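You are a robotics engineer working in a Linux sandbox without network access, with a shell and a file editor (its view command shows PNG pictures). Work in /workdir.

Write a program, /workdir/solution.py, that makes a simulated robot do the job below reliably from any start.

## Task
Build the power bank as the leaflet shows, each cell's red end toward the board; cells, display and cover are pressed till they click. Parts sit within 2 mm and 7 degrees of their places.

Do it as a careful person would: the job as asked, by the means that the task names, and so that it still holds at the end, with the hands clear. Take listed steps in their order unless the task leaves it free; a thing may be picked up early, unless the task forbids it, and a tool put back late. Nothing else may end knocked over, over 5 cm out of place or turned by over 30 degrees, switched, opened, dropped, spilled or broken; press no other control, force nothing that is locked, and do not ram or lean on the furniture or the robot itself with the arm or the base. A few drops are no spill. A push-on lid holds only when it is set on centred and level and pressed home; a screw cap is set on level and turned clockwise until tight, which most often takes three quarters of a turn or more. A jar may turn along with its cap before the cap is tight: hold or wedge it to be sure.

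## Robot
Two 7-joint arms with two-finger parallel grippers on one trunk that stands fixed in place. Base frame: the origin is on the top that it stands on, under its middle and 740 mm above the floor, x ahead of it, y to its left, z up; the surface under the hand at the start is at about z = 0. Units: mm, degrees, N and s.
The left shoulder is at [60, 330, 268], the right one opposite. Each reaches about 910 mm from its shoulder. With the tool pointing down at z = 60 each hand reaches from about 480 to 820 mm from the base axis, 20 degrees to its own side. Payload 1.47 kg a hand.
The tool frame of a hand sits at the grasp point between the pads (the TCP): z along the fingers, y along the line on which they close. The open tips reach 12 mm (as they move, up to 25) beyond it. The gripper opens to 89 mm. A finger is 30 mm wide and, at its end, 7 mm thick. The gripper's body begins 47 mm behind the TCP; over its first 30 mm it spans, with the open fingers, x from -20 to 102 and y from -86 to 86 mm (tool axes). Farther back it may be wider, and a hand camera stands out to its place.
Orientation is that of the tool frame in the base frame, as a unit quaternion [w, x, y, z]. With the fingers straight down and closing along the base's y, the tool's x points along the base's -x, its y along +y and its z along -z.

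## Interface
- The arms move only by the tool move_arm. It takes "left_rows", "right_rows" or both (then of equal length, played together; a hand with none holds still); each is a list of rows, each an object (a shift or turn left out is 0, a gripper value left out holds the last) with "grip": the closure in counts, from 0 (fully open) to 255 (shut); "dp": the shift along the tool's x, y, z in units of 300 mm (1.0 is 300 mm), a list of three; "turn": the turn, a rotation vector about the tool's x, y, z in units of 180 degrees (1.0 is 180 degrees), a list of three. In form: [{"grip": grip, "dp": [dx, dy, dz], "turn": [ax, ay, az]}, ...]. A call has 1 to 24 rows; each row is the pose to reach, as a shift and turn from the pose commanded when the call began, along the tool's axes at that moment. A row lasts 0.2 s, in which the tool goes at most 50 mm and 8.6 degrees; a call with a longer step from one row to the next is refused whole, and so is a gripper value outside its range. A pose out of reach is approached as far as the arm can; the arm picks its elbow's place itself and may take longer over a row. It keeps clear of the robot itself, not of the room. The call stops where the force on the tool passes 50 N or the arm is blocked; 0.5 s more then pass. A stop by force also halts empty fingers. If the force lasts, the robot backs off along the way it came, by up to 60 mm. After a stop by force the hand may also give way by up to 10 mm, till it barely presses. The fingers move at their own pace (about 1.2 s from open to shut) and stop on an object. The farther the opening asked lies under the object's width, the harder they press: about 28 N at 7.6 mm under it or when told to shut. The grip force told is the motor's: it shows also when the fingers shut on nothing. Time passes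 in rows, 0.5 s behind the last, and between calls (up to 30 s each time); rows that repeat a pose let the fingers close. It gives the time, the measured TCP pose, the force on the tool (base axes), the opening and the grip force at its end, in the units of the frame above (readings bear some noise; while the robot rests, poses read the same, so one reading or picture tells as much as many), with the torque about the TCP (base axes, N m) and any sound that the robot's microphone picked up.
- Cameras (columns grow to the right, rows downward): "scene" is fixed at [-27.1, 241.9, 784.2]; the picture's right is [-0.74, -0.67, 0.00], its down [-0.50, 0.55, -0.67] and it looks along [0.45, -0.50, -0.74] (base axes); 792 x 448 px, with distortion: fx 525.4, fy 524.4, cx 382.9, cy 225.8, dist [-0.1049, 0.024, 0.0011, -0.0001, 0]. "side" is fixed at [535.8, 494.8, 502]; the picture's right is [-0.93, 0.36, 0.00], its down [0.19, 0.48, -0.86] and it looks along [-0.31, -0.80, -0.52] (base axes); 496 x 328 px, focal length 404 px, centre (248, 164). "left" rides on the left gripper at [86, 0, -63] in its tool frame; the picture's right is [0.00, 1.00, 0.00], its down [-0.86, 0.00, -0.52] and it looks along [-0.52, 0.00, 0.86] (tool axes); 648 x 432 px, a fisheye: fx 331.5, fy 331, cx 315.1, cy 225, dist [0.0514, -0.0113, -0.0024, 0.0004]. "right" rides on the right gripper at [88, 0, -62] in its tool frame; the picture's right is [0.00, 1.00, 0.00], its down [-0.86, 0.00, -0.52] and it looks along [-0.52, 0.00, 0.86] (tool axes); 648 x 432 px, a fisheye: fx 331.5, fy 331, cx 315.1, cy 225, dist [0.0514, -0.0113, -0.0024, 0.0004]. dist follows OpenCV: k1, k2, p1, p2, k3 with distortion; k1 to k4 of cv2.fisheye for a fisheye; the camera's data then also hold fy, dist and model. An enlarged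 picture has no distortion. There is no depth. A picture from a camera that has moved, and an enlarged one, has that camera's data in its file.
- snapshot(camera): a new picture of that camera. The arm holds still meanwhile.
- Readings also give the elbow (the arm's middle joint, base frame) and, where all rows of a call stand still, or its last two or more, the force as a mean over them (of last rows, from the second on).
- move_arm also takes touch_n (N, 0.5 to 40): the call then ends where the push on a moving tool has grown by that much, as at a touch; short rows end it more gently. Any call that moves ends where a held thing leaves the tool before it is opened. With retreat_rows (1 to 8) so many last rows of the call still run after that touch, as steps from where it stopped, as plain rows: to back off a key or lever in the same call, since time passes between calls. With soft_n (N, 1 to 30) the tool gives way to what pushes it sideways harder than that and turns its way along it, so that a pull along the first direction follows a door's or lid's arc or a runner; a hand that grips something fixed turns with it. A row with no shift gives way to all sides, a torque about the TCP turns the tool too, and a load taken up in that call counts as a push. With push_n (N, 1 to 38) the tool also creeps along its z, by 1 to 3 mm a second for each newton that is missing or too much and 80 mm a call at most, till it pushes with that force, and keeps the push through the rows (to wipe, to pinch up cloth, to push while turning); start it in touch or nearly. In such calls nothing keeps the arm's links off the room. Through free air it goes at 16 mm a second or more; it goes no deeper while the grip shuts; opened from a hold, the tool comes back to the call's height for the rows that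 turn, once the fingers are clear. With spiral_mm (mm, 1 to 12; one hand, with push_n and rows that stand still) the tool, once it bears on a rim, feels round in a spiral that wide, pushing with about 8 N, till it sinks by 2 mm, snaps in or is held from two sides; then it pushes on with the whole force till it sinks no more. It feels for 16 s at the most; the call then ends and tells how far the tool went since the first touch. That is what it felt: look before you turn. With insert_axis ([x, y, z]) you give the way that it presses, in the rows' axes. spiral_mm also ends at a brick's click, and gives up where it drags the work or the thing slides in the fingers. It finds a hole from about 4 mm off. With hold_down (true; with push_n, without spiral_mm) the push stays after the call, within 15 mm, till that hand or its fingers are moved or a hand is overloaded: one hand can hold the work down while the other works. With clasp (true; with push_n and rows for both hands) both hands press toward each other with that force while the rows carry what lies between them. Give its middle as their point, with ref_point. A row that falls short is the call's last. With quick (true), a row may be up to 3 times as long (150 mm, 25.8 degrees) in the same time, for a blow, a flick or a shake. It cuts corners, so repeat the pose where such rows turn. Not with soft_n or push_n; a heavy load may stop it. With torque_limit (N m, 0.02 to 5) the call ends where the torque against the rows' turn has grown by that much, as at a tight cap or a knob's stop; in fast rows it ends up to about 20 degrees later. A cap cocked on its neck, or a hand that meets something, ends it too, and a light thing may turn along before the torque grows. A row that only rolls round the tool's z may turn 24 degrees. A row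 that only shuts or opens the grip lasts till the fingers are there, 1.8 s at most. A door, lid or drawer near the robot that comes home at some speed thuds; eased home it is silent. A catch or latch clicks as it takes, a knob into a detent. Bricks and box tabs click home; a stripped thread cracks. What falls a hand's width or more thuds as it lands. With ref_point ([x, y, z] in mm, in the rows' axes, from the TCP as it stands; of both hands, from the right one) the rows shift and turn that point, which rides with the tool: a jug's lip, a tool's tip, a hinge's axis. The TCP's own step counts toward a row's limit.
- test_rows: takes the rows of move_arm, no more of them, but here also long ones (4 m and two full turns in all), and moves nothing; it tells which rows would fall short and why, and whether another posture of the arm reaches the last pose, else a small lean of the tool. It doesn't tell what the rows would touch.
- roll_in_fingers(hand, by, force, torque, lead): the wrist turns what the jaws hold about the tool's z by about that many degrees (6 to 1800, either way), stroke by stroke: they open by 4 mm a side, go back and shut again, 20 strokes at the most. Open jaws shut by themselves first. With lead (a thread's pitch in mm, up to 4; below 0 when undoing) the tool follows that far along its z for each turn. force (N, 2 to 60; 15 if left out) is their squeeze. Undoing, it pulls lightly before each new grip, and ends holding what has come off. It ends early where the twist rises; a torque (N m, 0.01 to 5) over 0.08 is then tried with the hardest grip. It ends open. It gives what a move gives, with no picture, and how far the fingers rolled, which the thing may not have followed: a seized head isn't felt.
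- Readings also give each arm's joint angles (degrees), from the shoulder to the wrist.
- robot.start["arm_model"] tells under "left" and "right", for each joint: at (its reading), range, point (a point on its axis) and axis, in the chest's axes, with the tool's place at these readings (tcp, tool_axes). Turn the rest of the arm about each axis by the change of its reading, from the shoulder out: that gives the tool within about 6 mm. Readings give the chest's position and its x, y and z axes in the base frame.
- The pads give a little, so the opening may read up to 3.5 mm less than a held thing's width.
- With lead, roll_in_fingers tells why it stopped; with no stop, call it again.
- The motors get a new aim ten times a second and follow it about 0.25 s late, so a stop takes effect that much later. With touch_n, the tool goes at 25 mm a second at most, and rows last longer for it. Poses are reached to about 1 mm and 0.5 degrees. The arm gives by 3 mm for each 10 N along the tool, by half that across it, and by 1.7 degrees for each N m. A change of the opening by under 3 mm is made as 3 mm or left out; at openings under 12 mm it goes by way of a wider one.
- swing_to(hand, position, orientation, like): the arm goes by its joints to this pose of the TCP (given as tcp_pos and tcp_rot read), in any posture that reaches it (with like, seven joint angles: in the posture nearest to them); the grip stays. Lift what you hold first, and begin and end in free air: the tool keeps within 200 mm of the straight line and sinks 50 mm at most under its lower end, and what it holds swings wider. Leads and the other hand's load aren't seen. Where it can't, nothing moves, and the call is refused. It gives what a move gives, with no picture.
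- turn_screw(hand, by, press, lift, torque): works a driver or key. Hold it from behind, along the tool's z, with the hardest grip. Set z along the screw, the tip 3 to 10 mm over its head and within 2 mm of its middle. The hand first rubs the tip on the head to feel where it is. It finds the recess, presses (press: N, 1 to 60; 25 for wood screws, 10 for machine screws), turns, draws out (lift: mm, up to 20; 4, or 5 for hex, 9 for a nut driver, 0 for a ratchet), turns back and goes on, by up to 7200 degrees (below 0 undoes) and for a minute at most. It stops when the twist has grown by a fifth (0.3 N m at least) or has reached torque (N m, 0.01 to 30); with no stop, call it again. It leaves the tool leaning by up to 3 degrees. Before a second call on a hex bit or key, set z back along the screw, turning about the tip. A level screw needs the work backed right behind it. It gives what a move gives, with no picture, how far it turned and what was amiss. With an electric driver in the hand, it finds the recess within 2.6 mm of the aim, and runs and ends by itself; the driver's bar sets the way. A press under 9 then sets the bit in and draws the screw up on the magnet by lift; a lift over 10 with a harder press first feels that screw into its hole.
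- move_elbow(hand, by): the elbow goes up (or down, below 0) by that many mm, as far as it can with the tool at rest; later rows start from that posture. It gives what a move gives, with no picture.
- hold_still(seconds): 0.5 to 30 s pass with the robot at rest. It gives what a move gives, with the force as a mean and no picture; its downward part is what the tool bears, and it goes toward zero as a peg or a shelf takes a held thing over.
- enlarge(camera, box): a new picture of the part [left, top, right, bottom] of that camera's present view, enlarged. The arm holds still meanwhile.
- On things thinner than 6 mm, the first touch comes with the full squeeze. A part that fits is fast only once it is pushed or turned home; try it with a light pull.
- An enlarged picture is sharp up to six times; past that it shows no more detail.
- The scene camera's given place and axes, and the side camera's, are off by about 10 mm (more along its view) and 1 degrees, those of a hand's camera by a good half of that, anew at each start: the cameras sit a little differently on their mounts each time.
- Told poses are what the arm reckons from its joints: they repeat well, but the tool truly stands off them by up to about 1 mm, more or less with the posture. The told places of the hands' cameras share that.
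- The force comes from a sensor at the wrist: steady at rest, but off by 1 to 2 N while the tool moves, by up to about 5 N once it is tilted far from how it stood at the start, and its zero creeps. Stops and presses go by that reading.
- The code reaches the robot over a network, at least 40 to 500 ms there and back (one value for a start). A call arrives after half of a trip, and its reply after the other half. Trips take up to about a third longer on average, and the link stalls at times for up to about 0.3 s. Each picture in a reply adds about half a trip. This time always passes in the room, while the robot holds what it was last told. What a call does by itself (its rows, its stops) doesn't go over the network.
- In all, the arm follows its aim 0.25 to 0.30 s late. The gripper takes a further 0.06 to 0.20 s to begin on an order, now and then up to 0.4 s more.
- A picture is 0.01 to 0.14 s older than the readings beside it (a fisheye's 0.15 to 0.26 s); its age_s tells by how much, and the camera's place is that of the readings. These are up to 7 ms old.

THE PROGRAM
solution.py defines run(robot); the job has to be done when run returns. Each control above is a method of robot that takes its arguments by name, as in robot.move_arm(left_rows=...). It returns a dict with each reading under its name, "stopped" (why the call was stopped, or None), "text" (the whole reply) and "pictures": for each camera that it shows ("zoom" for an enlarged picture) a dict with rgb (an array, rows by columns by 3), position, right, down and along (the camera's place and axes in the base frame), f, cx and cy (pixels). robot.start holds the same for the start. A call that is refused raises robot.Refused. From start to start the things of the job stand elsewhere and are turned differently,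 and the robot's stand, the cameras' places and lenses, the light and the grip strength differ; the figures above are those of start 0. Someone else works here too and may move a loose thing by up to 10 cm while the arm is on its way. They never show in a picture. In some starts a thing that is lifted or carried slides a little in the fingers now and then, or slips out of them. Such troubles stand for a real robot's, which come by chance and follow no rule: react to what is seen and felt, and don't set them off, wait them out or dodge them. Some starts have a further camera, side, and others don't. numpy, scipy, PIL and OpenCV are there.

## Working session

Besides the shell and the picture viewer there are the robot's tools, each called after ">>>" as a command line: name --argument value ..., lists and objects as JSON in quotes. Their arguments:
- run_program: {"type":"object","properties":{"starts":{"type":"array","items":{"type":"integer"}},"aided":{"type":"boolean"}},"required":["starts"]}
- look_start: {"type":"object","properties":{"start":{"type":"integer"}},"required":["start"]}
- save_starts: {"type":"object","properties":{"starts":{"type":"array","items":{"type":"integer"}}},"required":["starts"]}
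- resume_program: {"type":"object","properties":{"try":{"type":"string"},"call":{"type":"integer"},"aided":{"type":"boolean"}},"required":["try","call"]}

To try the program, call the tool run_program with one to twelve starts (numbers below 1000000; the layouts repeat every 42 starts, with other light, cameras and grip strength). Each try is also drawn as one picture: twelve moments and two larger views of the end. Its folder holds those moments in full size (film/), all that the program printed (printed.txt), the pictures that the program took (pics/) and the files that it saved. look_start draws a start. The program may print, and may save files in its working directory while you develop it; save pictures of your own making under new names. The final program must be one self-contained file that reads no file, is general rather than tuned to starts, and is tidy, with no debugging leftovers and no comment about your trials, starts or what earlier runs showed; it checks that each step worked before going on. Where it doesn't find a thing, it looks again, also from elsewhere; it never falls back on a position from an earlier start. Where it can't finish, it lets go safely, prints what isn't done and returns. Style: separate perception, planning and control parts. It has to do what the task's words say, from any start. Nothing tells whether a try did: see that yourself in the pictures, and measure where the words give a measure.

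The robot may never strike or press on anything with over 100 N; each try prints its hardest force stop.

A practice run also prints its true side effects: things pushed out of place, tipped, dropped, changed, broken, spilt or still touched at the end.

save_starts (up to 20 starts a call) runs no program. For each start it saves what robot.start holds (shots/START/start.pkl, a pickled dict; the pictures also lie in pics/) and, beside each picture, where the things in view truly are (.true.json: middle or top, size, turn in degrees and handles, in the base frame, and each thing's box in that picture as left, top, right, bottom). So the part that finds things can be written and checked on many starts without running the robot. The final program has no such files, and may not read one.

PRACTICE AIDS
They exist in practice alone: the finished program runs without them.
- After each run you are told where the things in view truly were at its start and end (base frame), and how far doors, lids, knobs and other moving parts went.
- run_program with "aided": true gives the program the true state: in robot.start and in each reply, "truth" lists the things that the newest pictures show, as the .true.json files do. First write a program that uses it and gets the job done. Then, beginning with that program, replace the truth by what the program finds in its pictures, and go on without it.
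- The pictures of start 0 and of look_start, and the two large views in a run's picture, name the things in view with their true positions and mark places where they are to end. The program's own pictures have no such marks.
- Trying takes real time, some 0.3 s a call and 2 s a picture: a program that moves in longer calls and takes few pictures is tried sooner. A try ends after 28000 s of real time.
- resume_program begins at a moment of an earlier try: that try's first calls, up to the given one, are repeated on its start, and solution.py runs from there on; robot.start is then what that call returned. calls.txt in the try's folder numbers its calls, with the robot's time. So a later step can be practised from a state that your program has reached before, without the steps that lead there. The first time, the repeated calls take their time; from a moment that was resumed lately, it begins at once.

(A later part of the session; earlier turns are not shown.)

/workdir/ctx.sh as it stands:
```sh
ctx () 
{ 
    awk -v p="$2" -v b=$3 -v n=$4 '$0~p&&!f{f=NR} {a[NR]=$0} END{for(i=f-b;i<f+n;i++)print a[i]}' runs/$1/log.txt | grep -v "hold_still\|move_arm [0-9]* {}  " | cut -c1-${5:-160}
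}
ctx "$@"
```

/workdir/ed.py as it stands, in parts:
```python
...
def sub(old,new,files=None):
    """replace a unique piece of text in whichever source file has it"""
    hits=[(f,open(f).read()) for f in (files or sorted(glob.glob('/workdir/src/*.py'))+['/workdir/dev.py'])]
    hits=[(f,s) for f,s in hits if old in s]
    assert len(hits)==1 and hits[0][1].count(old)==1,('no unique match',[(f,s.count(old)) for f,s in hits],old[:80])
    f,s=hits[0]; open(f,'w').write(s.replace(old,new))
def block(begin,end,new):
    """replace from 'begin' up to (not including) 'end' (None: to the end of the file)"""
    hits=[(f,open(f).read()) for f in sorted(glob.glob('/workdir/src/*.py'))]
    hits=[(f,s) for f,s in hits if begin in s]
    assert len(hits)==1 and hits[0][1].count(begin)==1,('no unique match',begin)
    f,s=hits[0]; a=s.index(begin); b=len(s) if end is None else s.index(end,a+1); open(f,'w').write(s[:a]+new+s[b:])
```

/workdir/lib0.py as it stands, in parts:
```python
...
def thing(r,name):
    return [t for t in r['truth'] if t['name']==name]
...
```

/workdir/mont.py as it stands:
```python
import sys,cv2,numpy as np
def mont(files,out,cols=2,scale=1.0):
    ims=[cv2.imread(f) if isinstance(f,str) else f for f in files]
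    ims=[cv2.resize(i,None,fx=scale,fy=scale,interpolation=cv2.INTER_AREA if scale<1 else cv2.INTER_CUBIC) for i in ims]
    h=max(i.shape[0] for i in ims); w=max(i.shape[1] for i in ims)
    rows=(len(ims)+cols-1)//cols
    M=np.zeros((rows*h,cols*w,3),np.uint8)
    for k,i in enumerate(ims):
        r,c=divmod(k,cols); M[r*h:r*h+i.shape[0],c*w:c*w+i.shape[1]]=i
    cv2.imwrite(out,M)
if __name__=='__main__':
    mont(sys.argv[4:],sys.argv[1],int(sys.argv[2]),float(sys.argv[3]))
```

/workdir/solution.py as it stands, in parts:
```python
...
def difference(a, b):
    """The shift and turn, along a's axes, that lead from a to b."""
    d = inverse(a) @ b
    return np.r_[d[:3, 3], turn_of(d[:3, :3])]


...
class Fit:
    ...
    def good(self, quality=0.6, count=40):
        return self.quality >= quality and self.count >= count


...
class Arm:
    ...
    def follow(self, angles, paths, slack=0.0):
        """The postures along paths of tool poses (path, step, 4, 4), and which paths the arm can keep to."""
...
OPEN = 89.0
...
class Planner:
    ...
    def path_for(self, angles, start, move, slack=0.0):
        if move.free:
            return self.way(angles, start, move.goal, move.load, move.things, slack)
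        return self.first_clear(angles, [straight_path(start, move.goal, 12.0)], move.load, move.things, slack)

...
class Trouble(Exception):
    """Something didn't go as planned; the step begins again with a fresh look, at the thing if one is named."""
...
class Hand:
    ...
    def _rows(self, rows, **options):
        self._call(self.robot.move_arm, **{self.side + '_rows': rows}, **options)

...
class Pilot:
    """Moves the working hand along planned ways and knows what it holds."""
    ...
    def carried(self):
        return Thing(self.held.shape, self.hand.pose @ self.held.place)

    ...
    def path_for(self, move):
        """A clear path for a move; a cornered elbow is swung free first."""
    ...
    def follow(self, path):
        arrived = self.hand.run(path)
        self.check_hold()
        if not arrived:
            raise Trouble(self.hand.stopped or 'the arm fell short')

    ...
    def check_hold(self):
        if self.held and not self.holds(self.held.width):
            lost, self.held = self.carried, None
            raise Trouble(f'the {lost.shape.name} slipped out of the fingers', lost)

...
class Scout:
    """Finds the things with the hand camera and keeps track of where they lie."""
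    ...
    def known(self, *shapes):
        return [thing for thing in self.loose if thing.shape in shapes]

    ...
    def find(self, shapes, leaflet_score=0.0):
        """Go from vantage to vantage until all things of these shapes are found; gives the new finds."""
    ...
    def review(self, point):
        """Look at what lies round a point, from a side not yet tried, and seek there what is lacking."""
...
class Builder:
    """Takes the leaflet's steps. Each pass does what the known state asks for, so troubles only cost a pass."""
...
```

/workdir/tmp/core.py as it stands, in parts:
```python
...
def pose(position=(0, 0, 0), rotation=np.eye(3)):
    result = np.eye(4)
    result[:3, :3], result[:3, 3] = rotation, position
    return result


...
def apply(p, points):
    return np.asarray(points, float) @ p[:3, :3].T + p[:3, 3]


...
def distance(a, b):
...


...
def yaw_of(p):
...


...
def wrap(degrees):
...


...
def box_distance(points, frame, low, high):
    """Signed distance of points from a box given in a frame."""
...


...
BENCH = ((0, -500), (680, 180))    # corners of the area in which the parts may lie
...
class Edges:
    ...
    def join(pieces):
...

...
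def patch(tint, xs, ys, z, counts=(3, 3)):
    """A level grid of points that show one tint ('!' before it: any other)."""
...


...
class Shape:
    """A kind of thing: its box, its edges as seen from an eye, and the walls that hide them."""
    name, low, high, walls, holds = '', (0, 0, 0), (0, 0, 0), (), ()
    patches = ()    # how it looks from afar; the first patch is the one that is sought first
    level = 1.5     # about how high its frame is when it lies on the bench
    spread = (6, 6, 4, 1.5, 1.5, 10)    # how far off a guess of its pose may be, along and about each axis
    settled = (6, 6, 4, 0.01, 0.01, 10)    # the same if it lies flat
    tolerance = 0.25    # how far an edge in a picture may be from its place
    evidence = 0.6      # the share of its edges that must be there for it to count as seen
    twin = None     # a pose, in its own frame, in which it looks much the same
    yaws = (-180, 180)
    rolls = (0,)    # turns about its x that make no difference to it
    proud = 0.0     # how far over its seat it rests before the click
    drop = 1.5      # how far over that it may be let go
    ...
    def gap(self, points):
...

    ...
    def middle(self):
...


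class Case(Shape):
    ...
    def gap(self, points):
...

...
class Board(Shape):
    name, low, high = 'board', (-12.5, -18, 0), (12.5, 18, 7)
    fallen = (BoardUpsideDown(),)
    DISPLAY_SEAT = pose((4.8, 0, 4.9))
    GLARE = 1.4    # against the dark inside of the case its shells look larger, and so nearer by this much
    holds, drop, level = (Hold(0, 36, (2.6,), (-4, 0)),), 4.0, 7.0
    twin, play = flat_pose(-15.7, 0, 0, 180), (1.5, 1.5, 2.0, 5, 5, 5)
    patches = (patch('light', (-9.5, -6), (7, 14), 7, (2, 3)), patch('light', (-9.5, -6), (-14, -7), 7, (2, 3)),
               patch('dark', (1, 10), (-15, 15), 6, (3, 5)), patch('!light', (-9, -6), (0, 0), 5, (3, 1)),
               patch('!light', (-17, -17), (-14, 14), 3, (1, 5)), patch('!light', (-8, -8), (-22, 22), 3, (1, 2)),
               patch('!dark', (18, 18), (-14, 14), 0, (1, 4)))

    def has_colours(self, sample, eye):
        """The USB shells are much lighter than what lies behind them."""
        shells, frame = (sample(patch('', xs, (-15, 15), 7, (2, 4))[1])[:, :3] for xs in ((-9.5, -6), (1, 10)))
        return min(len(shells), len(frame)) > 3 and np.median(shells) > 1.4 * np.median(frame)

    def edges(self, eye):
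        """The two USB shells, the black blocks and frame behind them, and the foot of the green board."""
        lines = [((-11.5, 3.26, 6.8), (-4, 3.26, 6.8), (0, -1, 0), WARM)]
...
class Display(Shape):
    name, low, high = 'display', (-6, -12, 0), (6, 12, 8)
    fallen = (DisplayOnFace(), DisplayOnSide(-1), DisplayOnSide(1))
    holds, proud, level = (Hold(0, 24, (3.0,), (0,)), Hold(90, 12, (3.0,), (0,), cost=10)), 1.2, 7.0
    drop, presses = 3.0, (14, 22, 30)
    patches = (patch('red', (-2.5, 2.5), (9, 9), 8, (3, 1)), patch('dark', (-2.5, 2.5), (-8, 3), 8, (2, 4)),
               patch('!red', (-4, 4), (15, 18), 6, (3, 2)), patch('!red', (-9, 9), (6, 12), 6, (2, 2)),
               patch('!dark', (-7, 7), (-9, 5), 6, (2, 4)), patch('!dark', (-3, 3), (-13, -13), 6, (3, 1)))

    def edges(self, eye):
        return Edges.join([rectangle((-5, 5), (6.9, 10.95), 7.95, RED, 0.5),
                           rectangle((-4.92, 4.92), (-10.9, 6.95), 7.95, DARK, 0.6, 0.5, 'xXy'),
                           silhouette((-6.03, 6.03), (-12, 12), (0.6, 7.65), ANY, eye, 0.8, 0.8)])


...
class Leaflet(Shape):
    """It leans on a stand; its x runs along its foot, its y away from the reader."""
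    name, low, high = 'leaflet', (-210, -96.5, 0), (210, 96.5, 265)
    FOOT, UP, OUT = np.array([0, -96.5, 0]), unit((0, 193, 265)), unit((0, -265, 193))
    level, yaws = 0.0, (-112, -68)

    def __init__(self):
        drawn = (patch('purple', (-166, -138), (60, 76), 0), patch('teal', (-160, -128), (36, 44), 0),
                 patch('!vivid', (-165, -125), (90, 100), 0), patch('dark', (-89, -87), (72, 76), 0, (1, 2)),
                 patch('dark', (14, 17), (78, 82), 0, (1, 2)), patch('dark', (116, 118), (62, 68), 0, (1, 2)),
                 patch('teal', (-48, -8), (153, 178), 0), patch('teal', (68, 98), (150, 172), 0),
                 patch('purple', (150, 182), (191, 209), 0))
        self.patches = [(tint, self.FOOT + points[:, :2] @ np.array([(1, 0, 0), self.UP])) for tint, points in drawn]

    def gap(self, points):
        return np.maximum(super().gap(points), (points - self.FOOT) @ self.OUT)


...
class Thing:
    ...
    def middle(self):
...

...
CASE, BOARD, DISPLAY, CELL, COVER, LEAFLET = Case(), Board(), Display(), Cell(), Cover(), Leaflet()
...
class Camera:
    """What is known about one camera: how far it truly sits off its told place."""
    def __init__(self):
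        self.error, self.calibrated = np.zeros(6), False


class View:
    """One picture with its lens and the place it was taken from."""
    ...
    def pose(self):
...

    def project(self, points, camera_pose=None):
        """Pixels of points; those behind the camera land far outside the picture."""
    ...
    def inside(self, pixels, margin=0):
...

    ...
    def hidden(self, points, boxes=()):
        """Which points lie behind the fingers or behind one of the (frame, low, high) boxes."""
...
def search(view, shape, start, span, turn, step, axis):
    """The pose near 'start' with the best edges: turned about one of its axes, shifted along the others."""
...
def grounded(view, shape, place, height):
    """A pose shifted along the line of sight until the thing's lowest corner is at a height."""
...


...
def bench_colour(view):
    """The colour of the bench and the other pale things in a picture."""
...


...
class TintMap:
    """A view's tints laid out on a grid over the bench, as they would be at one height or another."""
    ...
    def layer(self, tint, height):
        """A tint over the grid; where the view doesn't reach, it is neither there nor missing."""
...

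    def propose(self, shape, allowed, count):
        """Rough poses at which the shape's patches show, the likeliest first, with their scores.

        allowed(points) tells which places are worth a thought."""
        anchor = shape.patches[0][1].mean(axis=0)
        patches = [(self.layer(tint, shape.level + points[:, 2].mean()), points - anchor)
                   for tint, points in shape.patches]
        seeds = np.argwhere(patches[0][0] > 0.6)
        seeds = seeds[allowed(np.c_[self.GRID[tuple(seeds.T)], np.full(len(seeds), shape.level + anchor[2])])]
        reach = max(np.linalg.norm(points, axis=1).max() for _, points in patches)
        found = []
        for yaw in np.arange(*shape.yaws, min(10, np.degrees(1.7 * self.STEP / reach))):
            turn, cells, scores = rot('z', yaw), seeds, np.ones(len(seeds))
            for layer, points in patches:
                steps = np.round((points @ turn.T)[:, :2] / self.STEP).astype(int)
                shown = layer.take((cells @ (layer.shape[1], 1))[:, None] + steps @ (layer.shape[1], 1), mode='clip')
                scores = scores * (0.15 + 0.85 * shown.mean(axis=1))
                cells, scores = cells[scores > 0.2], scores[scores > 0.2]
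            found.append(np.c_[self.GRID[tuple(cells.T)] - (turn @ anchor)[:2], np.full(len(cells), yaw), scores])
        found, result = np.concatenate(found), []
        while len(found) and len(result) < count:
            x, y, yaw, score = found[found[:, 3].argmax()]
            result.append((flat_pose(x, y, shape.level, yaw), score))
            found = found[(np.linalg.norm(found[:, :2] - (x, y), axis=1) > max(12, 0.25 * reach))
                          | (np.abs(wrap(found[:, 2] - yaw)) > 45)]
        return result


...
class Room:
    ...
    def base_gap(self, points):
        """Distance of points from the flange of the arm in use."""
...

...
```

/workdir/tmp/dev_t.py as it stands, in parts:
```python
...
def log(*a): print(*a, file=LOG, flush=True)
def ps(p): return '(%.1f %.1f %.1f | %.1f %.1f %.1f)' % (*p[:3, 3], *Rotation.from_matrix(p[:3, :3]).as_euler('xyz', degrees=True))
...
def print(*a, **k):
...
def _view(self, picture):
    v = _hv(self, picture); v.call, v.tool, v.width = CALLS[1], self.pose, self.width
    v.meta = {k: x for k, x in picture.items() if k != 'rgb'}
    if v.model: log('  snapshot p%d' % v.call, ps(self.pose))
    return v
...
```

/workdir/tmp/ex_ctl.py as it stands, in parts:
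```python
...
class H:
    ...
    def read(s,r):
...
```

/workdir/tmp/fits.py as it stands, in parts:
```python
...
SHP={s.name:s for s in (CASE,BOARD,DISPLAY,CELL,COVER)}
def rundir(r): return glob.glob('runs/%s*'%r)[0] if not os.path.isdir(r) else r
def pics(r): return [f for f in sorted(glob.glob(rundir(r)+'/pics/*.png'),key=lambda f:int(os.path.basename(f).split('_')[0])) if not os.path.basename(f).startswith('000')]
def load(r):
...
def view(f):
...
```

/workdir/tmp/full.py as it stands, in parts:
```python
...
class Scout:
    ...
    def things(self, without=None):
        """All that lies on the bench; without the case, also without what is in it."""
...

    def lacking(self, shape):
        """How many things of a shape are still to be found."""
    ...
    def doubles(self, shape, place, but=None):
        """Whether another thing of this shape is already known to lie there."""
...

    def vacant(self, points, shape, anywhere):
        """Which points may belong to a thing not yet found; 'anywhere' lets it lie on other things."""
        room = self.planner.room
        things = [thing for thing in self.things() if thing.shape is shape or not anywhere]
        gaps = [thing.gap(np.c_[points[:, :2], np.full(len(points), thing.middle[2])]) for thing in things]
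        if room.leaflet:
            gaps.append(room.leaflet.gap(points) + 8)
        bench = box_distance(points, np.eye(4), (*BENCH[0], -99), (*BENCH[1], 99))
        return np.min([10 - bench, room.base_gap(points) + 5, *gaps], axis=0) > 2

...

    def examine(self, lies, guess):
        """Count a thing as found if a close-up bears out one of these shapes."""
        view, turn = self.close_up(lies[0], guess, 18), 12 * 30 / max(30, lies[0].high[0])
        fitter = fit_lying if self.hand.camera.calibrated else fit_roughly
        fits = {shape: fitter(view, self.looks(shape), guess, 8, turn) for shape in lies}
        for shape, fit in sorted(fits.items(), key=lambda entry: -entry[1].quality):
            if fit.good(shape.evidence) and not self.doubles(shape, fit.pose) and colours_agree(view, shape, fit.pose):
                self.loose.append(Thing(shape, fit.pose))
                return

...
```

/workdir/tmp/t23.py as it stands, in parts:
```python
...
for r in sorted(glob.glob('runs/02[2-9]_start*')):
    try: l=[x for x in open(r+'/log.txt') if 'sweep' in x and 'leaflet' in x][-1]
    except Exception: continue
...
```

```bash
cd /workdir && cat > tmp/prop_d.py <<'EOF'
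import sys; sys.path.insert(0,'.'); sys.path.insert(0,'tmp')
from fits import *
import re, json
OLD=Display.patches
def P(*a): return patch(*a)
NEW=(*OLD[:4], P('!vivid',(-9,9),(-12,2),6,(2,4)))
NEW2=(*OLD[:4],)
def parse(s): v=list(map(float,re.findall(r'-?\d+\.?\d*',s))); return pose(v[:3],Rotation.from_euler('xyz',v[3:6],degrees=True).as_matrix())
for r in sys.argv[1:]:
    F=load(r); L=open(rundir(r)+'/log.txt').read().split('\n'); Pn=pics(r)
    i0=[i for i,l in enumerate(L) if l.startswith('calibrated')][-1]
    i1=[i for i,l in enumerate(L) if l.startswith('> fetch')][0]
    snaps=[int(re.search(r'p(\d+)',l).group(1)) for l in L[i0:i1] if 'snapshot p' in l]
    lastp=max(int(m.group(1)) for l in L[i0:i1] for m in [re.search(r'fit p(\d+)',l)] if m)
    err=F[-1]['error']; things=[]
    for f in F:
        if snaps[0]-2<=f['call']<=lastp and f['q']>0.75 and f['n']>40 and f['variant']==4 and not any(distance(t.pose,f['pose'])<15 for t in things): things.append(Thing(SHP[f['shape']],f['pose']))
    d=[t for t in things if t.shape is DISPLAY]
    if not d: print(r,'no display'); continue
    d=d[0]; others=[t for t in things if t is not d]
    for s in snaps[:2]:
        cam=Camera(); cam.error=err
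        v=View(dict(json.load(open(Pn[s][:-4]+'.json')),rgb=cv2.imread(Pn[s])[...,::-1]),cam)
        if not v.inside(v.project(d.middle),5): continue
        tm=TintMap(v,bench_colour(v)); out=[]
        def allowed(points):
            gaps=[t.gap(np.c_[points[:,:2],np.full(len(points),t.middle[2])]) for t in others]
            return np.min([10-box_distance(points,np.eye(4),(*BENCH[0],-99),(*BENCH[1],99)),*gaps],axis=0)>2
        for pt in (OLD,NEW,NEW2):
            DISPLAY.patches=pt; c=tm.propose(DISPLAY,allowed,8)
            k=[i for i,(p,sc) in enumerate(c) if np.linalg.norm(p[:2,3]-d.pose[:2,3])<9 and abs(wrap(yaw_of(p)-yaw_of(d.pose)))<25]
            out.append('%s/%d %.2f'%(k[0] if k else '-',len(c),c[k[0]][1] if k else 0))
        print(r,s,*out,sep='   ')
EOF
OMP_NUM_THREADS=1 timeout 500 python3 tmp/prop_d.py $(ls runs | grep -E "^03[056]")
```

```text
Traceback (most recent call last):
  File "/workdir/tmp/prop_d.py", line 17, in <module>
    if snaps[0]-2<=f['call']<=lastp and f['q']>0.75 and f['n']>40 and f['variant']==4 and not any(distance(t.pose,f['pose'])<15 for t in things): things.append(Thing(SHP[f['shape']],f['pose']))
                                                                      ~^^^^^^^^^^^
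KeyError: 'variant'
```

```bash
cd /workdir && sed -i "s/f\['variant'\]==4/f.get('variant',4)==4/" tmp/prop_d.py && OMP_NUM_THREADS=1 timeout 500 python3 tmp/prop_d.py $(ls runs | grep -E "^03[056]")
```

```text
030_start0   21   0/8 0.66   2/8 0.37   1/8 0.64
030_start10   12   -/5 0.00   -/2 0.00   -/7 0.00
030_start10   23   1/8 0.32   -/4 0.00   0/8 0.48
030_start11   16   0/8 0.58   0/3 0.34   0/8 0.67
030_start12   12   -/3 0.00   -/0 0.00   -/4 0.00
030_start12   25   1/8 0.31   -/2 0.00   5/8 0.32
030_start15   42   0/8 0.54   1/8 0.37   0/8 0.62
030_start18   21   0/8 0.41   6/8 0.28   2/8 0.48
030_start2   24   2/8 0.24   -/4 0.00   -/8 0.00
030_start3   19   0/8 0.42   0/8 0.32   0/8 0.41
035_start0   21   0/8 0.72   0/8 0.46   0/8 0.66
035_start19   20   0/8 0.65   1/7 0.36   0/8 0.76
035_start20   22   6/8 0.24   -/3 0.00   -/8 0.00
035_start24   12   -/8 0.00   -/5 0.00   -/8 0.00
035_start24   23   0/8 0.48   2/8 0.32   0/8 0.56
035_start25   23   0/8 0.53   0/8 0.36   0/8 0.66
035_start27   20   0/8 0.48   0/3 0.32   0/8 0.48
035_start28   20   1/8 0.37   4/8 0.22   6/8 0.37Traceback (most recent call last):
  File "/workdir/tmp/prop_d.py", line 11, in <module>
    i0=[i for i,l in enumerate(L) if l.startswith('calibrated')][-1]
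       ~~~~~~~~~~~~~~~~~~~~~~~~~~~~~~~~~~~~~~~~~~~~~~~~~~~~~~~~~^^^^
IndexError: list index out of range
```

```bash
cd /workdir && cat > tmp/slips.py <<'EOF'
import glob,re,numpy as np
for f in sorted(glob.glob('runs/*/log.txt')):
    L=open(f).read().split('\n')
    for i,l in enumerate(L):
        if 'slipped out' in l and l.startswith('!!'):
            calls=[x for x in L[:i] if x.startswith('  #')]
            k=max(j for j,x in enumerate(calls) if 'grip' in x)
            seq=calls[k+1:]
            pos=lambda x: np.array(list(map(float,re.findall(r'-?\d+\.?\d*',re.search(r'\[(.*?)\]',x).group(1)))))
            rows=[x.split()[2] if 'move_arm' in x else x.split()[1][0] for x in seq]
            m=re.search(r'row (\d+)',seq[-1]) if seq else None
            print(f.split('/')[1],l.split()[1],'rows',' '.join(rows),'at row',m and m.group(1),'dist %.0f'%np.linalg.norm((pos(seq[-1])-pos(calls[k]))[:2]) if seq else '', 'z %.0f'%pos(calls[-1])[2])
EOF
python3 tmp/slips.py
```

```text
022_start0 the rows 3 24 21 h 24 at row 3 dist 152 z 72
022_start3 the rows 3 7 at row 7 dist 163 z 76
023_start0 cell: rows 2 24 at row 9 dist 128 z 65
023_start0 cell: rows 2 h 8 at row 7 dist 154 z 66
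023_start3 cell: rows 2 15 at row 15 dist 139 z 71
023_start3 cell: rows 2 h 7 17 at row 6 dist 137 z 53
027_start13 cell: rows 2 10 at row 8 dist 28 z 64
027_start14 display: rows 2 10 10 at row 8 dist 248 z 64
029_start22 display: rows 3 10 10 at row 10 dist 202 z 66
029_start26 board: rows 3 5 at row 5 dist 127 z 60
030_start0 display: rows 3 10 at row 10 dist 212 z 66
030_start15 cell: rows 3 10 at row 8 dist 93 z 63
033_start0 cell: rows 3 at row 3 dist 0 z 54
034_start23 EXP rows 3 h 10 at row 10 dist 253 z 66
034_start23 cell: rows 3 10 at row 8 dist 77 z 68
035_start0 cell: rows 3 10 at row 1 dist 0 z 56
035_start19 cell: rows 3 at row 3 dist 0 z 54
035_start19 cell: rows 3 10 10 10 at row 10 dist 154 z 68
035_start19 cell: rows 3 7 at row 7 dist 159 z 68
036_start0 cell: rows 3 7 at row 4 dist 73 z 65
036_start25 cell: rows 3 10 at row 8 dist 117 z 66
036_start44 cell: rows 3 7 at row 7 dist 165 z 64
036_start9 display: rows 3 10 at row 9 dist 173 z 66
```

```bash
cd /workdir && cat ed.py tmp/dev_y.py && cat > tmp/e58.py <<'EOF'
from ed import *
sub("""    patches = ()    # how it looks from afar; the first patch is the one that is sought first
""","""    patches = ()    # how it looks from afar; the first patch is the one that is sought first
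    ground = ()     # patches of what lies round it at its usual place
""")
sub("""               patch('dark', (1, 10), (-15, 15), 6, (3, 5)), patch('!light', (-9, -6), (0, 0), 5, (3, 1)),
               patch('!light', (-17, -17), (-14, 14), 3, (1, 5)), patch('!light', (-8, -8), (-22, 22), 3, (1, 2)),
               patch('!dark', (18, 18), (-14, 14), 0, (1, 4)))
""","""               patch('dark', (1, 10), (-15, 15), 6, (3, 5)), patch('!light', (-9, -6), (0, 0), 5, (3, 1)))
    ground = (patch('!light', (-17, -17), (-14, 14), 3, (1, 5)), patch('!light', (-8, -8), (-22, 22), 3, (1, 2)),
              patch('!dark', (18, 18), (-14, 14), 0, (1, 4)))
""")
sub("""               patch('!red', (-4, 4), (15, 18), 6, (3, 2)), patch('!red', (-9, 9), (6, 12), 6, (2, 2)),
               patch('!dark', (-7, 7), (-9, 5), 6, (2, 4)), patch('!dark', (-3, 3), (-13, -13), 6, (3, 1)))
""","""               patch('!red', (-4, 4), (15, 18), 6, (3, 2)), patch('!red', (-9, 9), (6, 12), 6, (2, 2)))
    ground = (patch('!dark', (-7, 7), (-9, 5), 6, (2, 4)), patch('!dark', (-3, 3), (-13, -13), 6, (3, 1)))
""")
sub("""    level, yaws = 0.0, (-112, -68)
""","""    SHEET = pose(FOOT, np.c_[(1, 0, 0), UP, OUT])
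    level, yaws = 0.0, (-112, -68)
""")
sub("""    def propose(self, shape, allowed, count):
        \"\"\"Rough poses at which the shape's patches show, the likeliest first, with their scores.

        allowed(points) tells which places are worth a thought.\"\"\"
        anchor = shape.patches[0][1].mean(axis=0)
        patches = [(self.layer(tint, shape.level + points[:, 2].mean()), points - anchor)
                   for tint, points in shape.patches]
""","""    def propose(self, shape, allowed, count, strayed=False):
        \"\"\"Rough poses at which the shape's patches show, the likeliest first, with their scores.

        allowed(points) tells which places are worth a thought. A thing that has strayed may lie on any ground.\"\"\"
        anchor = shape.patches[0][1].mean(axis=0)
        patches = [(self.layer(tint, shape.level + points[:, 2].mean()), points - anchor)
                   for tint, points in shape.patches + shape.ground * (not strayed)]
""")
sub("""        self.patches = [(tint, self.FOOT + points[:, :2] @ np.array([(1, 0, 0), self.UP])) for tint, points in drawn]
""","""        self.patches = tuple((tint, apply(self.SHEET, points)) for tint, points in drawn)
""")
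block("    def vacant(self, points, shape, anywhere):","    def examine(self, lies, guess):",'''    def vacant(self, view, points, shape, on_things):
        """Which points may belong to a thing not yet found that lies in the open, or else on other things."""
        def gaps(things):
            return [thing.gap(np.c_[points[:, :2], np.full(len(points), thing.middle[2])]) for thing in things]

        room = self.planner.room
        barred = [10 - box_distance(points, np.eye(4), (*BENCH[0], -99), (*BENCH[1], 99)), room.base_gap(points) + 5,
                  *gaps(thing for thing in (*self.things(), *self.mirages) if thing.shape is shape)]
        if room.leaflet:
            behind = view.hidden(points, [(room.leaflet.pose @ Leaflet.SHEET, (-220, 10, -9), (220, 335, -8))])
            barred.append(np.where(behind, 0, room.leaflet.gap(points) + 8))
        in_the_open = np.min([barred[0], *gaps(self.things())], axis=0) > 2
        return (np.min(barred, axis=0) > 2) & (in_the_open != on_things)

    def scan(self, tint_map, shapes, anywhere):
        """Seek the lacking things by their colours; 'anywhere' lets them lie on any ground and on other things."""
        for on_things, shape in itertools.product((False, True)[:1 + anywhere], shapes):
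            for lies in ((shape,), shape.fallen * (shape in self.handled)):
                def allowed(points):
                    return self.vacant(tint_map.view, points, lies[0], on_things)

                if lies and self.lacking(shape):
                    for guess, _ in tint_map.propose(lies[0], allowed, self.lacking(shape) + 2, anywhere):
                        if self.lacking(shape) and not self.doubles(lies[0], guess):
                            self.examine(lies, self.on_top(tint_map.view, lies[0], guess))

    def on_top(self, view, shape, guess):
        """A guess brought nearer along the line of sight, until it no longer reaches into a solid thing."""
        solid = [thing for thing in self.things() if thing.shape is not CASE]
        for rise in range(0, 20, 2):
            place = grounded(view, shape, guess, shape.level + shape.low[2] + rise) if rise else guess
            if all(thing.gap(apply(place, shape.middle)) > shape.middle[2] - shape.low[2] - 2 for thing in solid):
                return place
        return guess

''')
EOF
echo
```

```text
import glob
def sub(old,new,files=None):
    """replace a unique piece of text in whichever source file has it"""
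    hits=[(f,open(f).read()) for f in (files or sorted(glob.glob('/workdir/src/*.py'))+['/workdir/dev.py'])]
    hits=[(f,s) for f,s in hits if old in s]
    assert len(hits)==1 and hits[0][1].count(old)==1,('no unique match',[(f,s.count(old)) for f,s in hits],old[:80])
    f,s=hits[0]; open(f,'w').write(s.replace(old,new))
def block(begin,end,new):
    """replace from 'begin' up to (not including) 'end' (None: to the end of the file)"""
    hits=[(f,open(f).read()) for f in sorted(glob.glob('/workdir/src/*.py'))]
    hits=[(f,s) for f,s in hits if begin in s]
    assert len(hits)==1 and hits[0][1].count(begin)==1,('no unique match',begin)
    f,s=hits[0]; a=s.index(begin); b=len(s) if end is None else s.index(end,a+1); open(f,'w').write(s[:a]+new+s[b:])

# ---- experiment: overturn the display and the board, then build
def tip(b, part):
    try: b.tip_over(part)
    except Trouble as t:
        print('EXP', t); return t.thing
def outward(b, o): return [p for p in b.spare_places(o) if abs(wrap(yaw_of(p) - b.planner.bearing(p[:3, 3]))) < 25]
def experiment(robot):
    global park
    b = Builder(robot); park(b.spare, b.spare_arm); s = b.scout
    s.find([CASE]); s.calibrate(); s.find(s.SHAPES, 0.45)
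    FACE, M, P = Display.fallen
    d = s.known(DISPLAY)[0]
    b.shift(d, outward(b, d))
    d = s.known(DISPLAY)[0]
    old = Display.holds, Display.tips, Display.drop
    Display.holds, Display.tips, Display.drop = FACE.holds, FACE.tips, 1.5
    t = tip(b, d)
    Display.holds, Display.tips, Display.drop = old
    s.review(t.middle)
    d = s.known(M, P)
    print('EXP found', [(type(x.shape).__name__, getattr(x.shape, 'side', 0), ps(x.pose)) for x in s.known(DISPLAY, FACE, M, P)])
    if d:
        d = d[0]; shape = d.shape; old = shape.tips; shape.tips = tuple(-a for a in old)
        t = tip(b, d); shape.tips = old
    o = s.known(BOARD)[0]
    s.review(t.middle)
    print('EXP found', [(type(x.shape).__name__, getattr(x.shape, 'side', 0), ps(x.pose)) for x in s.known(DISPLAY, FACE, M, P)])
    b.shift(o, outward(b, o))
    o = s.known(BOARD)[0]
    old = Board.holds, Board.tips, Board.drop
    Board.holds, Board.tips, Board.drop = (Hold(0, 36, (2.2,), (9.5, -9.5), pitch=60),), (103, -103), 4
    t = tip(b, o)
    Board.holds, Board.tips, Board.drop = old
    s.review(t.middle); s.reviews = []
    print('EXP found', [(type(x.shape).__name__, ps(x.pose)) for x in s.known(BOARD, *Board.fallen)])
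    park = lambda *a: None
    print(b.build()); b.finish()
def run(robot):
    try: experiment(Spy(robot))
    except Exception: print(traceback.format_exc()[-1500:])
    finally: pickle.dump(FITS, open('fits.pkl', 'wb')); _print('calls', CALLS[0], 'pictures', CALLS[1] + 1, 'cpu %.0f' % time.process_time())
```

```bash
cd /workdir && python3 - <<'EOF'
s=open('tmp/e58.py').read()
a=s.index('block("    def vacant')
s=s[:a]+'''block("    def vacant(self, points, shape, anywhere):","    def examine(self, lies, guess):",\'\'\'    def in_sight(self, view, points):
        """Which points lie on the bench, and not under or behind the leaflet."""
        room = self.planner.room
        seen = (box_distance(points, np.eye(4), (*BENCH[0], -99), (*BENCH[1], 99)) < 8) & (room.base_gap(points) > -3)
        if room.leaflet:
            sheet = room.leaflet.pose @ Leaflet.SHEET, (-225, 15, -12), (225, 335, -10)
            seen &= (room.leaflet.gap(points) > -6) & ~view.hidden(points, [sheet])
        return seen

    def scan(self, tint_map, shapes, anywhere):
        """Seek the lacking things by their colours: in the open, and then, if they may be anywhere, on other things."""
        view = tint_map.view
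        for on_things, shape in itertools.product((False, True)[:1 + anywhere], shapes):
            def allowed(points):
                return (self.in_sight(view, points) & apart(points, self.known(shape))
                        & (apart(points, self.things()) != on_things))

            strayed = anywhere or shape in self.handled
            for lies in (shape.fallen * (shape in self.handled), (shape,)):
                if lies and self.lacking(shape):
                    for guess, _ in tint_map.propose(lies[0], allowed, self.lacking(shape) + 2, strayed):
                        if self.lacking(shape) and apart(guess[None, :3, 3], self.known(shape))[0]:
                            self.examine(lies, on_top(view, lies[0], guess, self.things()) if on_things else guess)

\'\'\')
sub("""            if fit.good(shape.evidence) and not self.doubles(shape, fit.pose) and colours_agree(view, shape, fit.pose):
                self.loose.append(Thing(shape, fit.pose))
""","""            new = not self.doubles(shape, fit.pose) and all(distance(fit.pose, place) > 15 for place in self.mirages)
            if fit.good(shape.evidence) and new and colours_agree(view, shape, fit.pose):
                self.loose.append(Thing(shape, fit.pose))
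""")
sub("""        self.reviews = []    # the tool poses from which troubles were looked into
""","""        self.reviews = []    # the tool poses from which troubles were looked into
        self.mirages = []    # the poses of finds that did not bear a closer look
""")
sub("""        if missing:
            raise Trouble('not found: ' + ', '.join(missing), weight=5)
        return [thing for thing in self.loose if thing not in before]
""","""        if missing:
            self.mirages.clear()
            raise Trouble('not found: ' + ', '.join(missing), weight=5)
        return [thing for thing in self.loose if thing not in before]

    def regain(self, shapes):
        \\"\\"\\"Find those things of these shapes that were lost, and look closely at each.\\"\\"\\"
        finds = self.find(shapes)
        for thing in finds:
            self.review(thing.middle)
        if any(map(self.lacking, shapes)):
            self.mirages += [thing.pose for thing in finds if thing not in self.loose]
            raise Trouble('a find does not bear a closer look')
""")
sub("""        wanted = [CASE] if self.pilot.held else scout.SHAPES
        for thing in scout.find(wanted):
            scout.review(thing.middle)
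        if any(map(scout.lacking, wanted)):
            raise Trouble('a find does not bear a closer look')
""","""        scout.regain([CASE] if self.pilot.held else scout.SHAPES)
""")
sub("troubles, self.failed_grips, scout.reviews = 0, [], []","troubles, self.failed_grips, scout.reviews, scout.mirages = 0, [], [], []")
sub("""def colours_agree(view, shape, place):
""",\'\'\'def apart(points, things):
    """Which points lie neither over nor under any of the things."""
    gaps = [thing.gap(np.c_[points[:, :2], np.full(len(points), thing.middle[2])]) for thing in things]
    return np.min([np.full(len(points), np.inf), *gaps], axis=0) > 2


def on_top(view, shape, guess, things):
    """A guess brought nearer along the line of sight, until it lies on the solid things and not within them."""
    solid, half = [thing for thing in things if thing.shape is not CASE], shape.middle[2] - shape.low[2]
    for place in (guess, *(grounded(view, shape, guess, height) for height in range(8, 25, 2))):
        if all(thing.gap(apply(place, shape.middle)) > half - 2 for thing in solid):
            return place
    return guess


def colours_agree(view, shape, place):
\'\'\')
'''
open('tmp/e58.py','w').write(s)
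EOF
cp -r src tmp/src_e57 && PYTHONPATH=. python3 tmp/e58.py && sh build.sh && awk 'length>120' src/*.py
cat > tmp/dev_s.py <<'EOF'

# ---- experiment: drop parts on the way, then let the builder recover
DROPS = dict(board=2, display=3, cell=3, cover=2)
RNG = np.random.default_rng(int(time.time() * 1000) % 100000)
STATE = dict(armed=False)
_close = Pilot.close_on
def close_on(s, thing, grip):
    _close(s, thing, grip)
    STATE['armed'] = DROPS.get(thing.shape.name, 0) > 0 and thing.shape in Scout.SHAPES
Pilot.close_on = close_on
_make = Pilot.make
def make(s, move):
    if not (s.held and move.free and STATE['armed']):
        return _make(s, move)
    STATE['armed'] = False; DROPS[s.held.shape.name] -= 1
    path = s.path_for(move); n = len(path) - 1
    k = int(RNG.integers(max(1, n // 3), n + 1))
    while k > 20:
        s.follow(path[:11]); path = path[10:]; k -= 10
    h = s.hand
    steps = [difference(h.pose, g) for g in path[1:k + 3]]
    rows = [{'dp': (x[:3] / 300).tolist(), 'turn': (x[3:] / 180).tolist()} for x in steps]
    rows[min(k, len(rows)) - 1]['grip'] = int(255 * (1 - (s.held.width + 7) / OPEN))
    rows += [dict(dp=rows[-1]['dp'], turn=rows[-1]['turn'])] * 2
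    h._rows(rows)
    log('EXP drop', s.held.shape.name, 'at row', k, 'of', n, ps(s.carried.pose))
    s.check_hold()
    _make(s, move)
Pilot.make = make
Builder.PATIENCE = 22
EOF
cat dev.py tmp/dev_s.py > tmp/dev_t.py; sh build.sh tmp/dev_t.py; python3 -c "
import ast;ast.parse(open('solution.py').read())"; cat build.sh
```

```text
cat src/[a-i]_*.py > tmp/core.py; cat src/[a-z]_*.py > tmp/full.py
if [ "$1" = final ]; then cp tmp/full.py solution.py; else cat tmp/full.py ${1:-dev.py} > solution.py; fi
python3 -m py_compile solution.py
```

>>> run_program --starts '[9,45,46,47]' --aided true

```text
start 9: the program ran to its end; ended at 206 s after 179 calls; force stops 0; side effects: none; picture: runs/037_start9/film.png
truly, at the start (base frame, mm): power bank case middle [262.0, -138.0, 10.0], turned -90.0 degrees; charger board middle [285.0, 35.0, 14.0], turned -84.0 degrees; purple cell middle [165.0, -72.0, 9.0], turned 159.0 degrees; purple cell middle [265.0, -421.0, 9.0], turned -166.0 degrees; purple cell middle [71.0, -202.0, 9.0], turned -46.0 degrees; purple cell middle [159.0, -157.0, 9.0], turned 130.0 degrees; charge display middle [359.0, 43.0, 14.0], turned -84.0 degrees; power bank cover middle [377.0, -137.0, 10.0], turned 104.0 degrees; power bank leaflet middle [542.0, -93.0, 133.0], turned -90.0 degrees; cell mat middle [299.0, -323.0, 4.0], turned -90.0 degrees; small parts mat middle [319.0, 39.0, 5.0], turned -84.0 degrees; black work mat middle [304.0, -138.0, 2.0], turned -90.0 degrees; scrap tray middle [299.0, 213.0, 11.0], turned -90.0 degrees
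truly, at the end (base frame, mm): power bank case middle [262.0, -138.0, 10.0], turned -90.0 degrees; charger board middle [311.0, -71.0, 7.0], turned -85.0 degrees; purple cell middle [165.0, -72.0, 9.0], turned 159.0 degrees; purple cell middle [265.0, -421.0, 9.0], turned -166.0 degrees; purple cell middle [71.0, -202.0, 9.0], turned -46.0 degrees; purple cell middle [159.0, -157.0, 9.0], turned 130.0 degrees; charge display middle [359.0, 43.0, 14.0], turned -84.0 degrees; power bank cover middle [377.0, -137.0, 10.0], turned 104.0 degrees; small parts mat middle [319.0, 39.0, 5.0], turned -84.0 degrees; black work mat middle [304.0, -138.0, 2.0], turned -90.0 degrees; power bank leaflet middle [542.0, -93.0, 133.0], turned -90.0 degrees; scrap tray middle [299.0, 213.0, 11.0], turned -90.0 degrees; cell mat middle [299.0, -323.0, 4.0], turned -90.0 degrees; orange phone leaflet middle [533.0, 398.0, 133.0], turned -90.0 degrees; phone cover middle [269.0, 398.0, 29.0], turned -90.0 degrees
board: the board slipped out of the fingers
board: the board slipped out of the fingers
board: there is no way to take the board
board: there is no way to take the board
board: there is no way to take the board
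board: there is no way to take the board
board: there is no way to take the board
board: there is no way to take the board
board: there is no way to take the board
Not built in: board, display, cell, cell, cell, cell, cover
calls 179 pictures 86 cpu 45

start 45: the program ran to its end; ended at 868 s after 616 calls; force stops 0; side effects: none; picture: runs/037_start45/film.png
truly, at the start (base frame, mm): power bank case middle [362.0, -138.0, 10.0], turned -90.0 degrees; charger board middle [345.0, 89.0, 14.0], turned -121.0 degrees; purple cell middle [489.0, -234.0, 12.0], turned -96.0 degrees; purple cell middle [443.0, -112.0, 12.0], turned 118.0 degrees; purple cell middle [296.0, -420.0, 9.0], turned 179.0 degrees; purple cell middle [454.0, -369.0, 12.0], turned 113.0 degrees; charge display middle [409.0, 52.0, 14.0], turned -121.0 degrees; power bank cover middle [208.0, -214.0, 7.0], turned 33.0 degrees; power bank leaflet middle [615.0, -128.0, 133.0], turned -90.0 degrees; small parts mat middle [375.0, 72.0, 5.0], turned -121.0 degrees; cell mat middle [399.0, -323.0, 4.0], turned -90.0 degrees; black work mat middle [404.0, -138.0, 2.0], turned -90.0 degrees; scrap tray middle [399.0, 213.0, 11.0], turned -90.0 degrees; orange phone leaflet middle [633.0, 398.0, 133.0], turned -90.0 degrees; phone cover middle [369.0, 398.0, 29.0], turned -90.0 degrees
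truly, at the end (base frame, mm): power bank case middle [367.0, -139.0, 9.0], turned -91.0 degrees; charger board middle [368.0, -68.0, 14.0], turned -92.0 degrees; purple cell middle [378.0, -118.0, 14.0], turned -91.0 degrees; purple cell middle [356.0, -118.0, 14.0], turned -92.0 degrees; purple cell middle [377.0, -189.0, 14.0], turned -92.0 degrees; purple cell middle [354.0, -189.0, 14.0], turned -92.0 degrees; charge display middle [368.0, -72.0, 19.0], turned -91.0 degrees; power bank cover middle [367.0, -139.0, 20.0], turned -92.0 degrees; black work mat middle [405.0, -138.0, 2.0], turned -90.0 degrees; small parts mat middle [375.0, 72.0, 5.0], turned -121.0 degrees; power bank leaflet middle [615.0, -128.0, 133.0], turned -90.0 degrees; scrap tray middle [399.0, 213.0, 11.0], turned -90.0 degrees; cell mat middle [399.0, -323.0, 4.0], turned -90.0 degrees; phone cover middle [369.0, 398.0, 29.0], turned -90.0 degrees; blue battery middle [429.0, 590.0, 14.0], turned -90.0 degrees; green parts mat middle [389.0, 590.0, 5.0], turned -90.0 degrees
board: the board slipped out of the fingers
board: the board slipped out of the fingers
display: the display slipped out of the fingers
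display: the display lay on a wrong face and was tipped over
display: the display slipped out of the fingers
display: the display slipped out of the fingers
cell: the cell slipped out of the fingers
cell: the cell slipped out of the fingers
cell: the cell slipped out of the fingers
cover: the cover slipped out of the fingers
cover: the cover slipped out of the fingers
The power bank is built.
calls 616 pictures 246 cpu 138

start 46: the program ran to its end; ended at 380 s after 271 calls; force stops 0; side effects: none; picture: runs/037_start46/film.png
truly, at the start (base frame, mm): power bank case middle [313.0, -127.0, 10.0], turned -94.0 degrees; charger board middle [349.0, 44.0, 14.0], turned -87.0 degrees; purple cell middle [323.0, -261.0, 9.0], turned 172.0 degrees; purple cell middle [191.0, -84.0, 9.0], turned 13.0 degrees; purple cell middle [203.0, -156.0, 9.0], turned 85.0 degrees; purple cell middle [457.0, -117.0, 9.0], turned -101.0 degrees; charge display middle [423.0, 48.0, 14.0], turned -87.0 degrees; power bank cover middle [405.0, -132.0, 10.0], turned -94.0 degrees; power bank leaflet middle [595.0, -139.0, 133.0], turned -93.0 degrees; small parts mat middle [383.0, 46.0, 5.0], turned -87.0 degrees; cell mat middle [349.0, -323.0, 4.0], turned -90.0 degrees; black work mat middle [355.0, -129.0, 2.0], turned -94.0 degrees; scrap tray middle [349.0, 213.0, 11.0], turned -90.0 degrees
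truly, at the end (base frame, mm): power bank case middle [314.0, -126.0, 10.0], turned -93.0 degrees; charger board middle [317.0, -56.0, 15.0], turned -92.0 degrees; purple cell middle [323.0, -261.0, 9.0], turned 172.0 degrees; purple cell middle [191.0, -84.0, 9.0], turned 13.0 degrees; purple cell middle [203.0, -156.0, 9.0], turned 85.0 degrees; purple cell middle [457.0, -117.0, 9.0], turned -101.0 degrees; charge display middle [345.0, -29.0, 7.0], turned -84.0 degrees; power bank cover middle [405.0, -132.0, 10.0], turned -94.0 degrees; black work mat middle [355.0, -129.0, 2.0], turned -94.0 degrees; small parts mat middle [383.0, 46.0, 5.0], turned -87.0 degrees; power bank leaflet middle [595.0, -139.0, 133.0], turned -93.0 degrees; scrap tray middle [349.0, 213.0, 11.0], turned -90.0 degrees; cell mat middle [349.0, -323.0, 4.0], turned -90.0 degrees; phone cover middle [319.0, 398.0, 29.0], turned -90.0 degrees; orange phone leaflet middle [583.0, 398.0, 133.0], turned -90.0 degrees; blue battery middle [379.0, 590.0, 14.0], turned -90.0 degrees
board: the board slipped out of the fingers
board: the board slipped out of the fingers
board: there is no way to take the board
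display: the display slipped out of the fingers
display: the fingers met something on the way to the display
display: the fingers met something on the way to the display
display: the fingers met something on the way to the display
display: there is no way to take the display
display: there is no way to take the display
display: there is no way to take the display
display: there is no way to take the display
display: there is no way to take the display
display: there is no way to take the display
display: there is no way to take the display
Not built in: display, cell, cell, cell, cell, cover
calls 271 pictures 102 cpu 56

start 47: the program ran to its end; ended at 628 s after 481 calls; force stops 0; side effects: none; picture: runs/037_start47/film.png
truly, at the start (base frame, mm): power bank case middle [435.0, -197.0, 10.0], turned -19.0 degrees; charger board middle [387.0, 81.0, 14.0], turned -99.0 degrees; purple cell middle [470.0, -44.0, 12.0], turned 156.0 degrees; purple cell middle [148.0, -394.0, 9.0], turned -45.0 degrees; purple cell middle [236.0, -290.0, 9.0], turned -68.0 degrees; purple cell middle [437.0, -393.0, 11.0], turned 52.0 degrees; charge display middle [460.0, 69.0, 14.0], turned -99.0 degrees; power bank cover middle [229.0, -149.0, 7.0], turned -96.0 degrees; cell mat middle [432.0, -334.0, 4.0], turned -99.0 degrees; small parts mat middle [420.0, 76.0, 5.0], turned -99.0 degrees; scrap tray middle [399.0, 213.0, 11.0], turned -90.0 degrees; black work mat middle [417.0, -133.0, 2.0], turned -88.0 degrees; power bank leaflet middle [652.0, -144.0, 133.0], turned -90.0 degrees; phone cover middle [369.0, 398.0, 29.0], turned -90.0 degrees
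truly, at the end (base frame, mm): power bank case middle [439.0, -198.0, 9.0], turned -19.0 degrees; charger board middle [371.0, -175.0, 14.0], turned -19.0 degrees; purple cell middle [415.0, -201.0, 14.0], turned -18.0 degrees; purple cell middle [490.0, -203.0, 14.0], turned -19.0 degrees; purple cell middle [423.0, -180.0, 14.0], turned -20.0 degrees; purple cell middle [482.0, -224.0, 14.0], turned -19.0 degrees; charge display middle [375.0, -176.0, 19.0], turned -18.0 degrees; power bank cover middle [439.0, -198.0, 20.0], turned -19.0 degrees; black work mat middle [418.0, -133.0, 2.0], turned -88.0 degrees; small parts mat middle [420.0, 76.0, 5.0], turned -99.0 degrees; scrap tray middle [399.0, 213.0, 11.0], turned -90.0 degrees; power bank leaflet middle [652.0, -144.0, 133.0], turned -90.0 degrees; cell mat middle [432.0, -334.0, 4.0], turned -100.0 degrees; phone cover middle [369.0, 398.0, 29.0], turned -90.0 degrees; blue battery middle [429.0, 590.0, 14.0], turned -90.0 degrees; green parts mat middle [389.0, 590.0, 5.0], turned -90.0 degrees
board: the board slipped out of the fingers
board: the board slipped out of the fingers
display: the display slipped out of the fingers
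display: the display slipped out of the fingers
display: there is no way to turn the display over
display: the display slipped out of the fingers
cell: the cell slipped out of the fingers
cell: the cell slipped out of the fingers
cell: the cell slipped out of the fingers
cover: the cover slipped out of the fingers
cover: the cover slipped out of the fingers
The power bank is built.
calls 481 pictures 159 cpu 94
```

```bash
cd /workdir && grep -n "!!\|EXP" runs/037_start46/log.txt; bash ctx.sh 037_start46 "fingers met" 12 0 | grep -v "^  fit" | cut -c1-180 | head -60
```

```text
108:EXP drop board at row 2 of 4 (318.1 -55.3 32.3 | 0.2 0.0 -93.4)
109:!! board: the board slipped out of the fingers
150:EXP drop board at row 4 of 4 (317.9 -55.5 34.3 | 0.1 0.1 -93.4)
151:!! board: the board slipped out of the fingers
213:!! board: there is no way to take the board
281:EXP drop display at row 5 of 6 (316.2 -61.0 37.5 | 0.0 0.0 -93.5)
282:!! display: the display slipped out of the fingers
417:!! display: the fingers met something on the way to the display
442:!! display: the fingers met something on the way to the display
482:!! display: the fingers met something on the way to the display
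515:!! display: there is no way to take the display
538:!! display: there is no way to take the display
570:!! display: there is no way to take the display
606:!! display: there is no way to take the display
631:!! display: there is no way to take the display
663:!! display: there is no way to take the display
686:!! display: there is no way to take the display
689:!! Not built in: display, cell, cell, cell, cell, cover
< plan 1.0s cost 35 open 17.4 swing False (341.8 -29.9 35.2 | 180.0 -30.0 6.0)
  #161 move_arm 1 {} grip 205 [319.  -49.  110.1] w 16.7 F [ 0.1 -0.2  0.3]    
> plan display(344.7 -29.8 3.2 | -0.0 -0.0 -84.0)
< plan 0.1s cost 35 open 17.4 swing False (341.5 -30.1 35.3 | 180.0 -30.0 6.0)
  #168 move_arm 9 {'touch_n': 4.0}  [337.2 -31.   42.1] w 16.7 F [ 0.7 -0.2  2. ]  stopped in row 8 (right hand): the force on the tool changed [ -4  11  54 148
```

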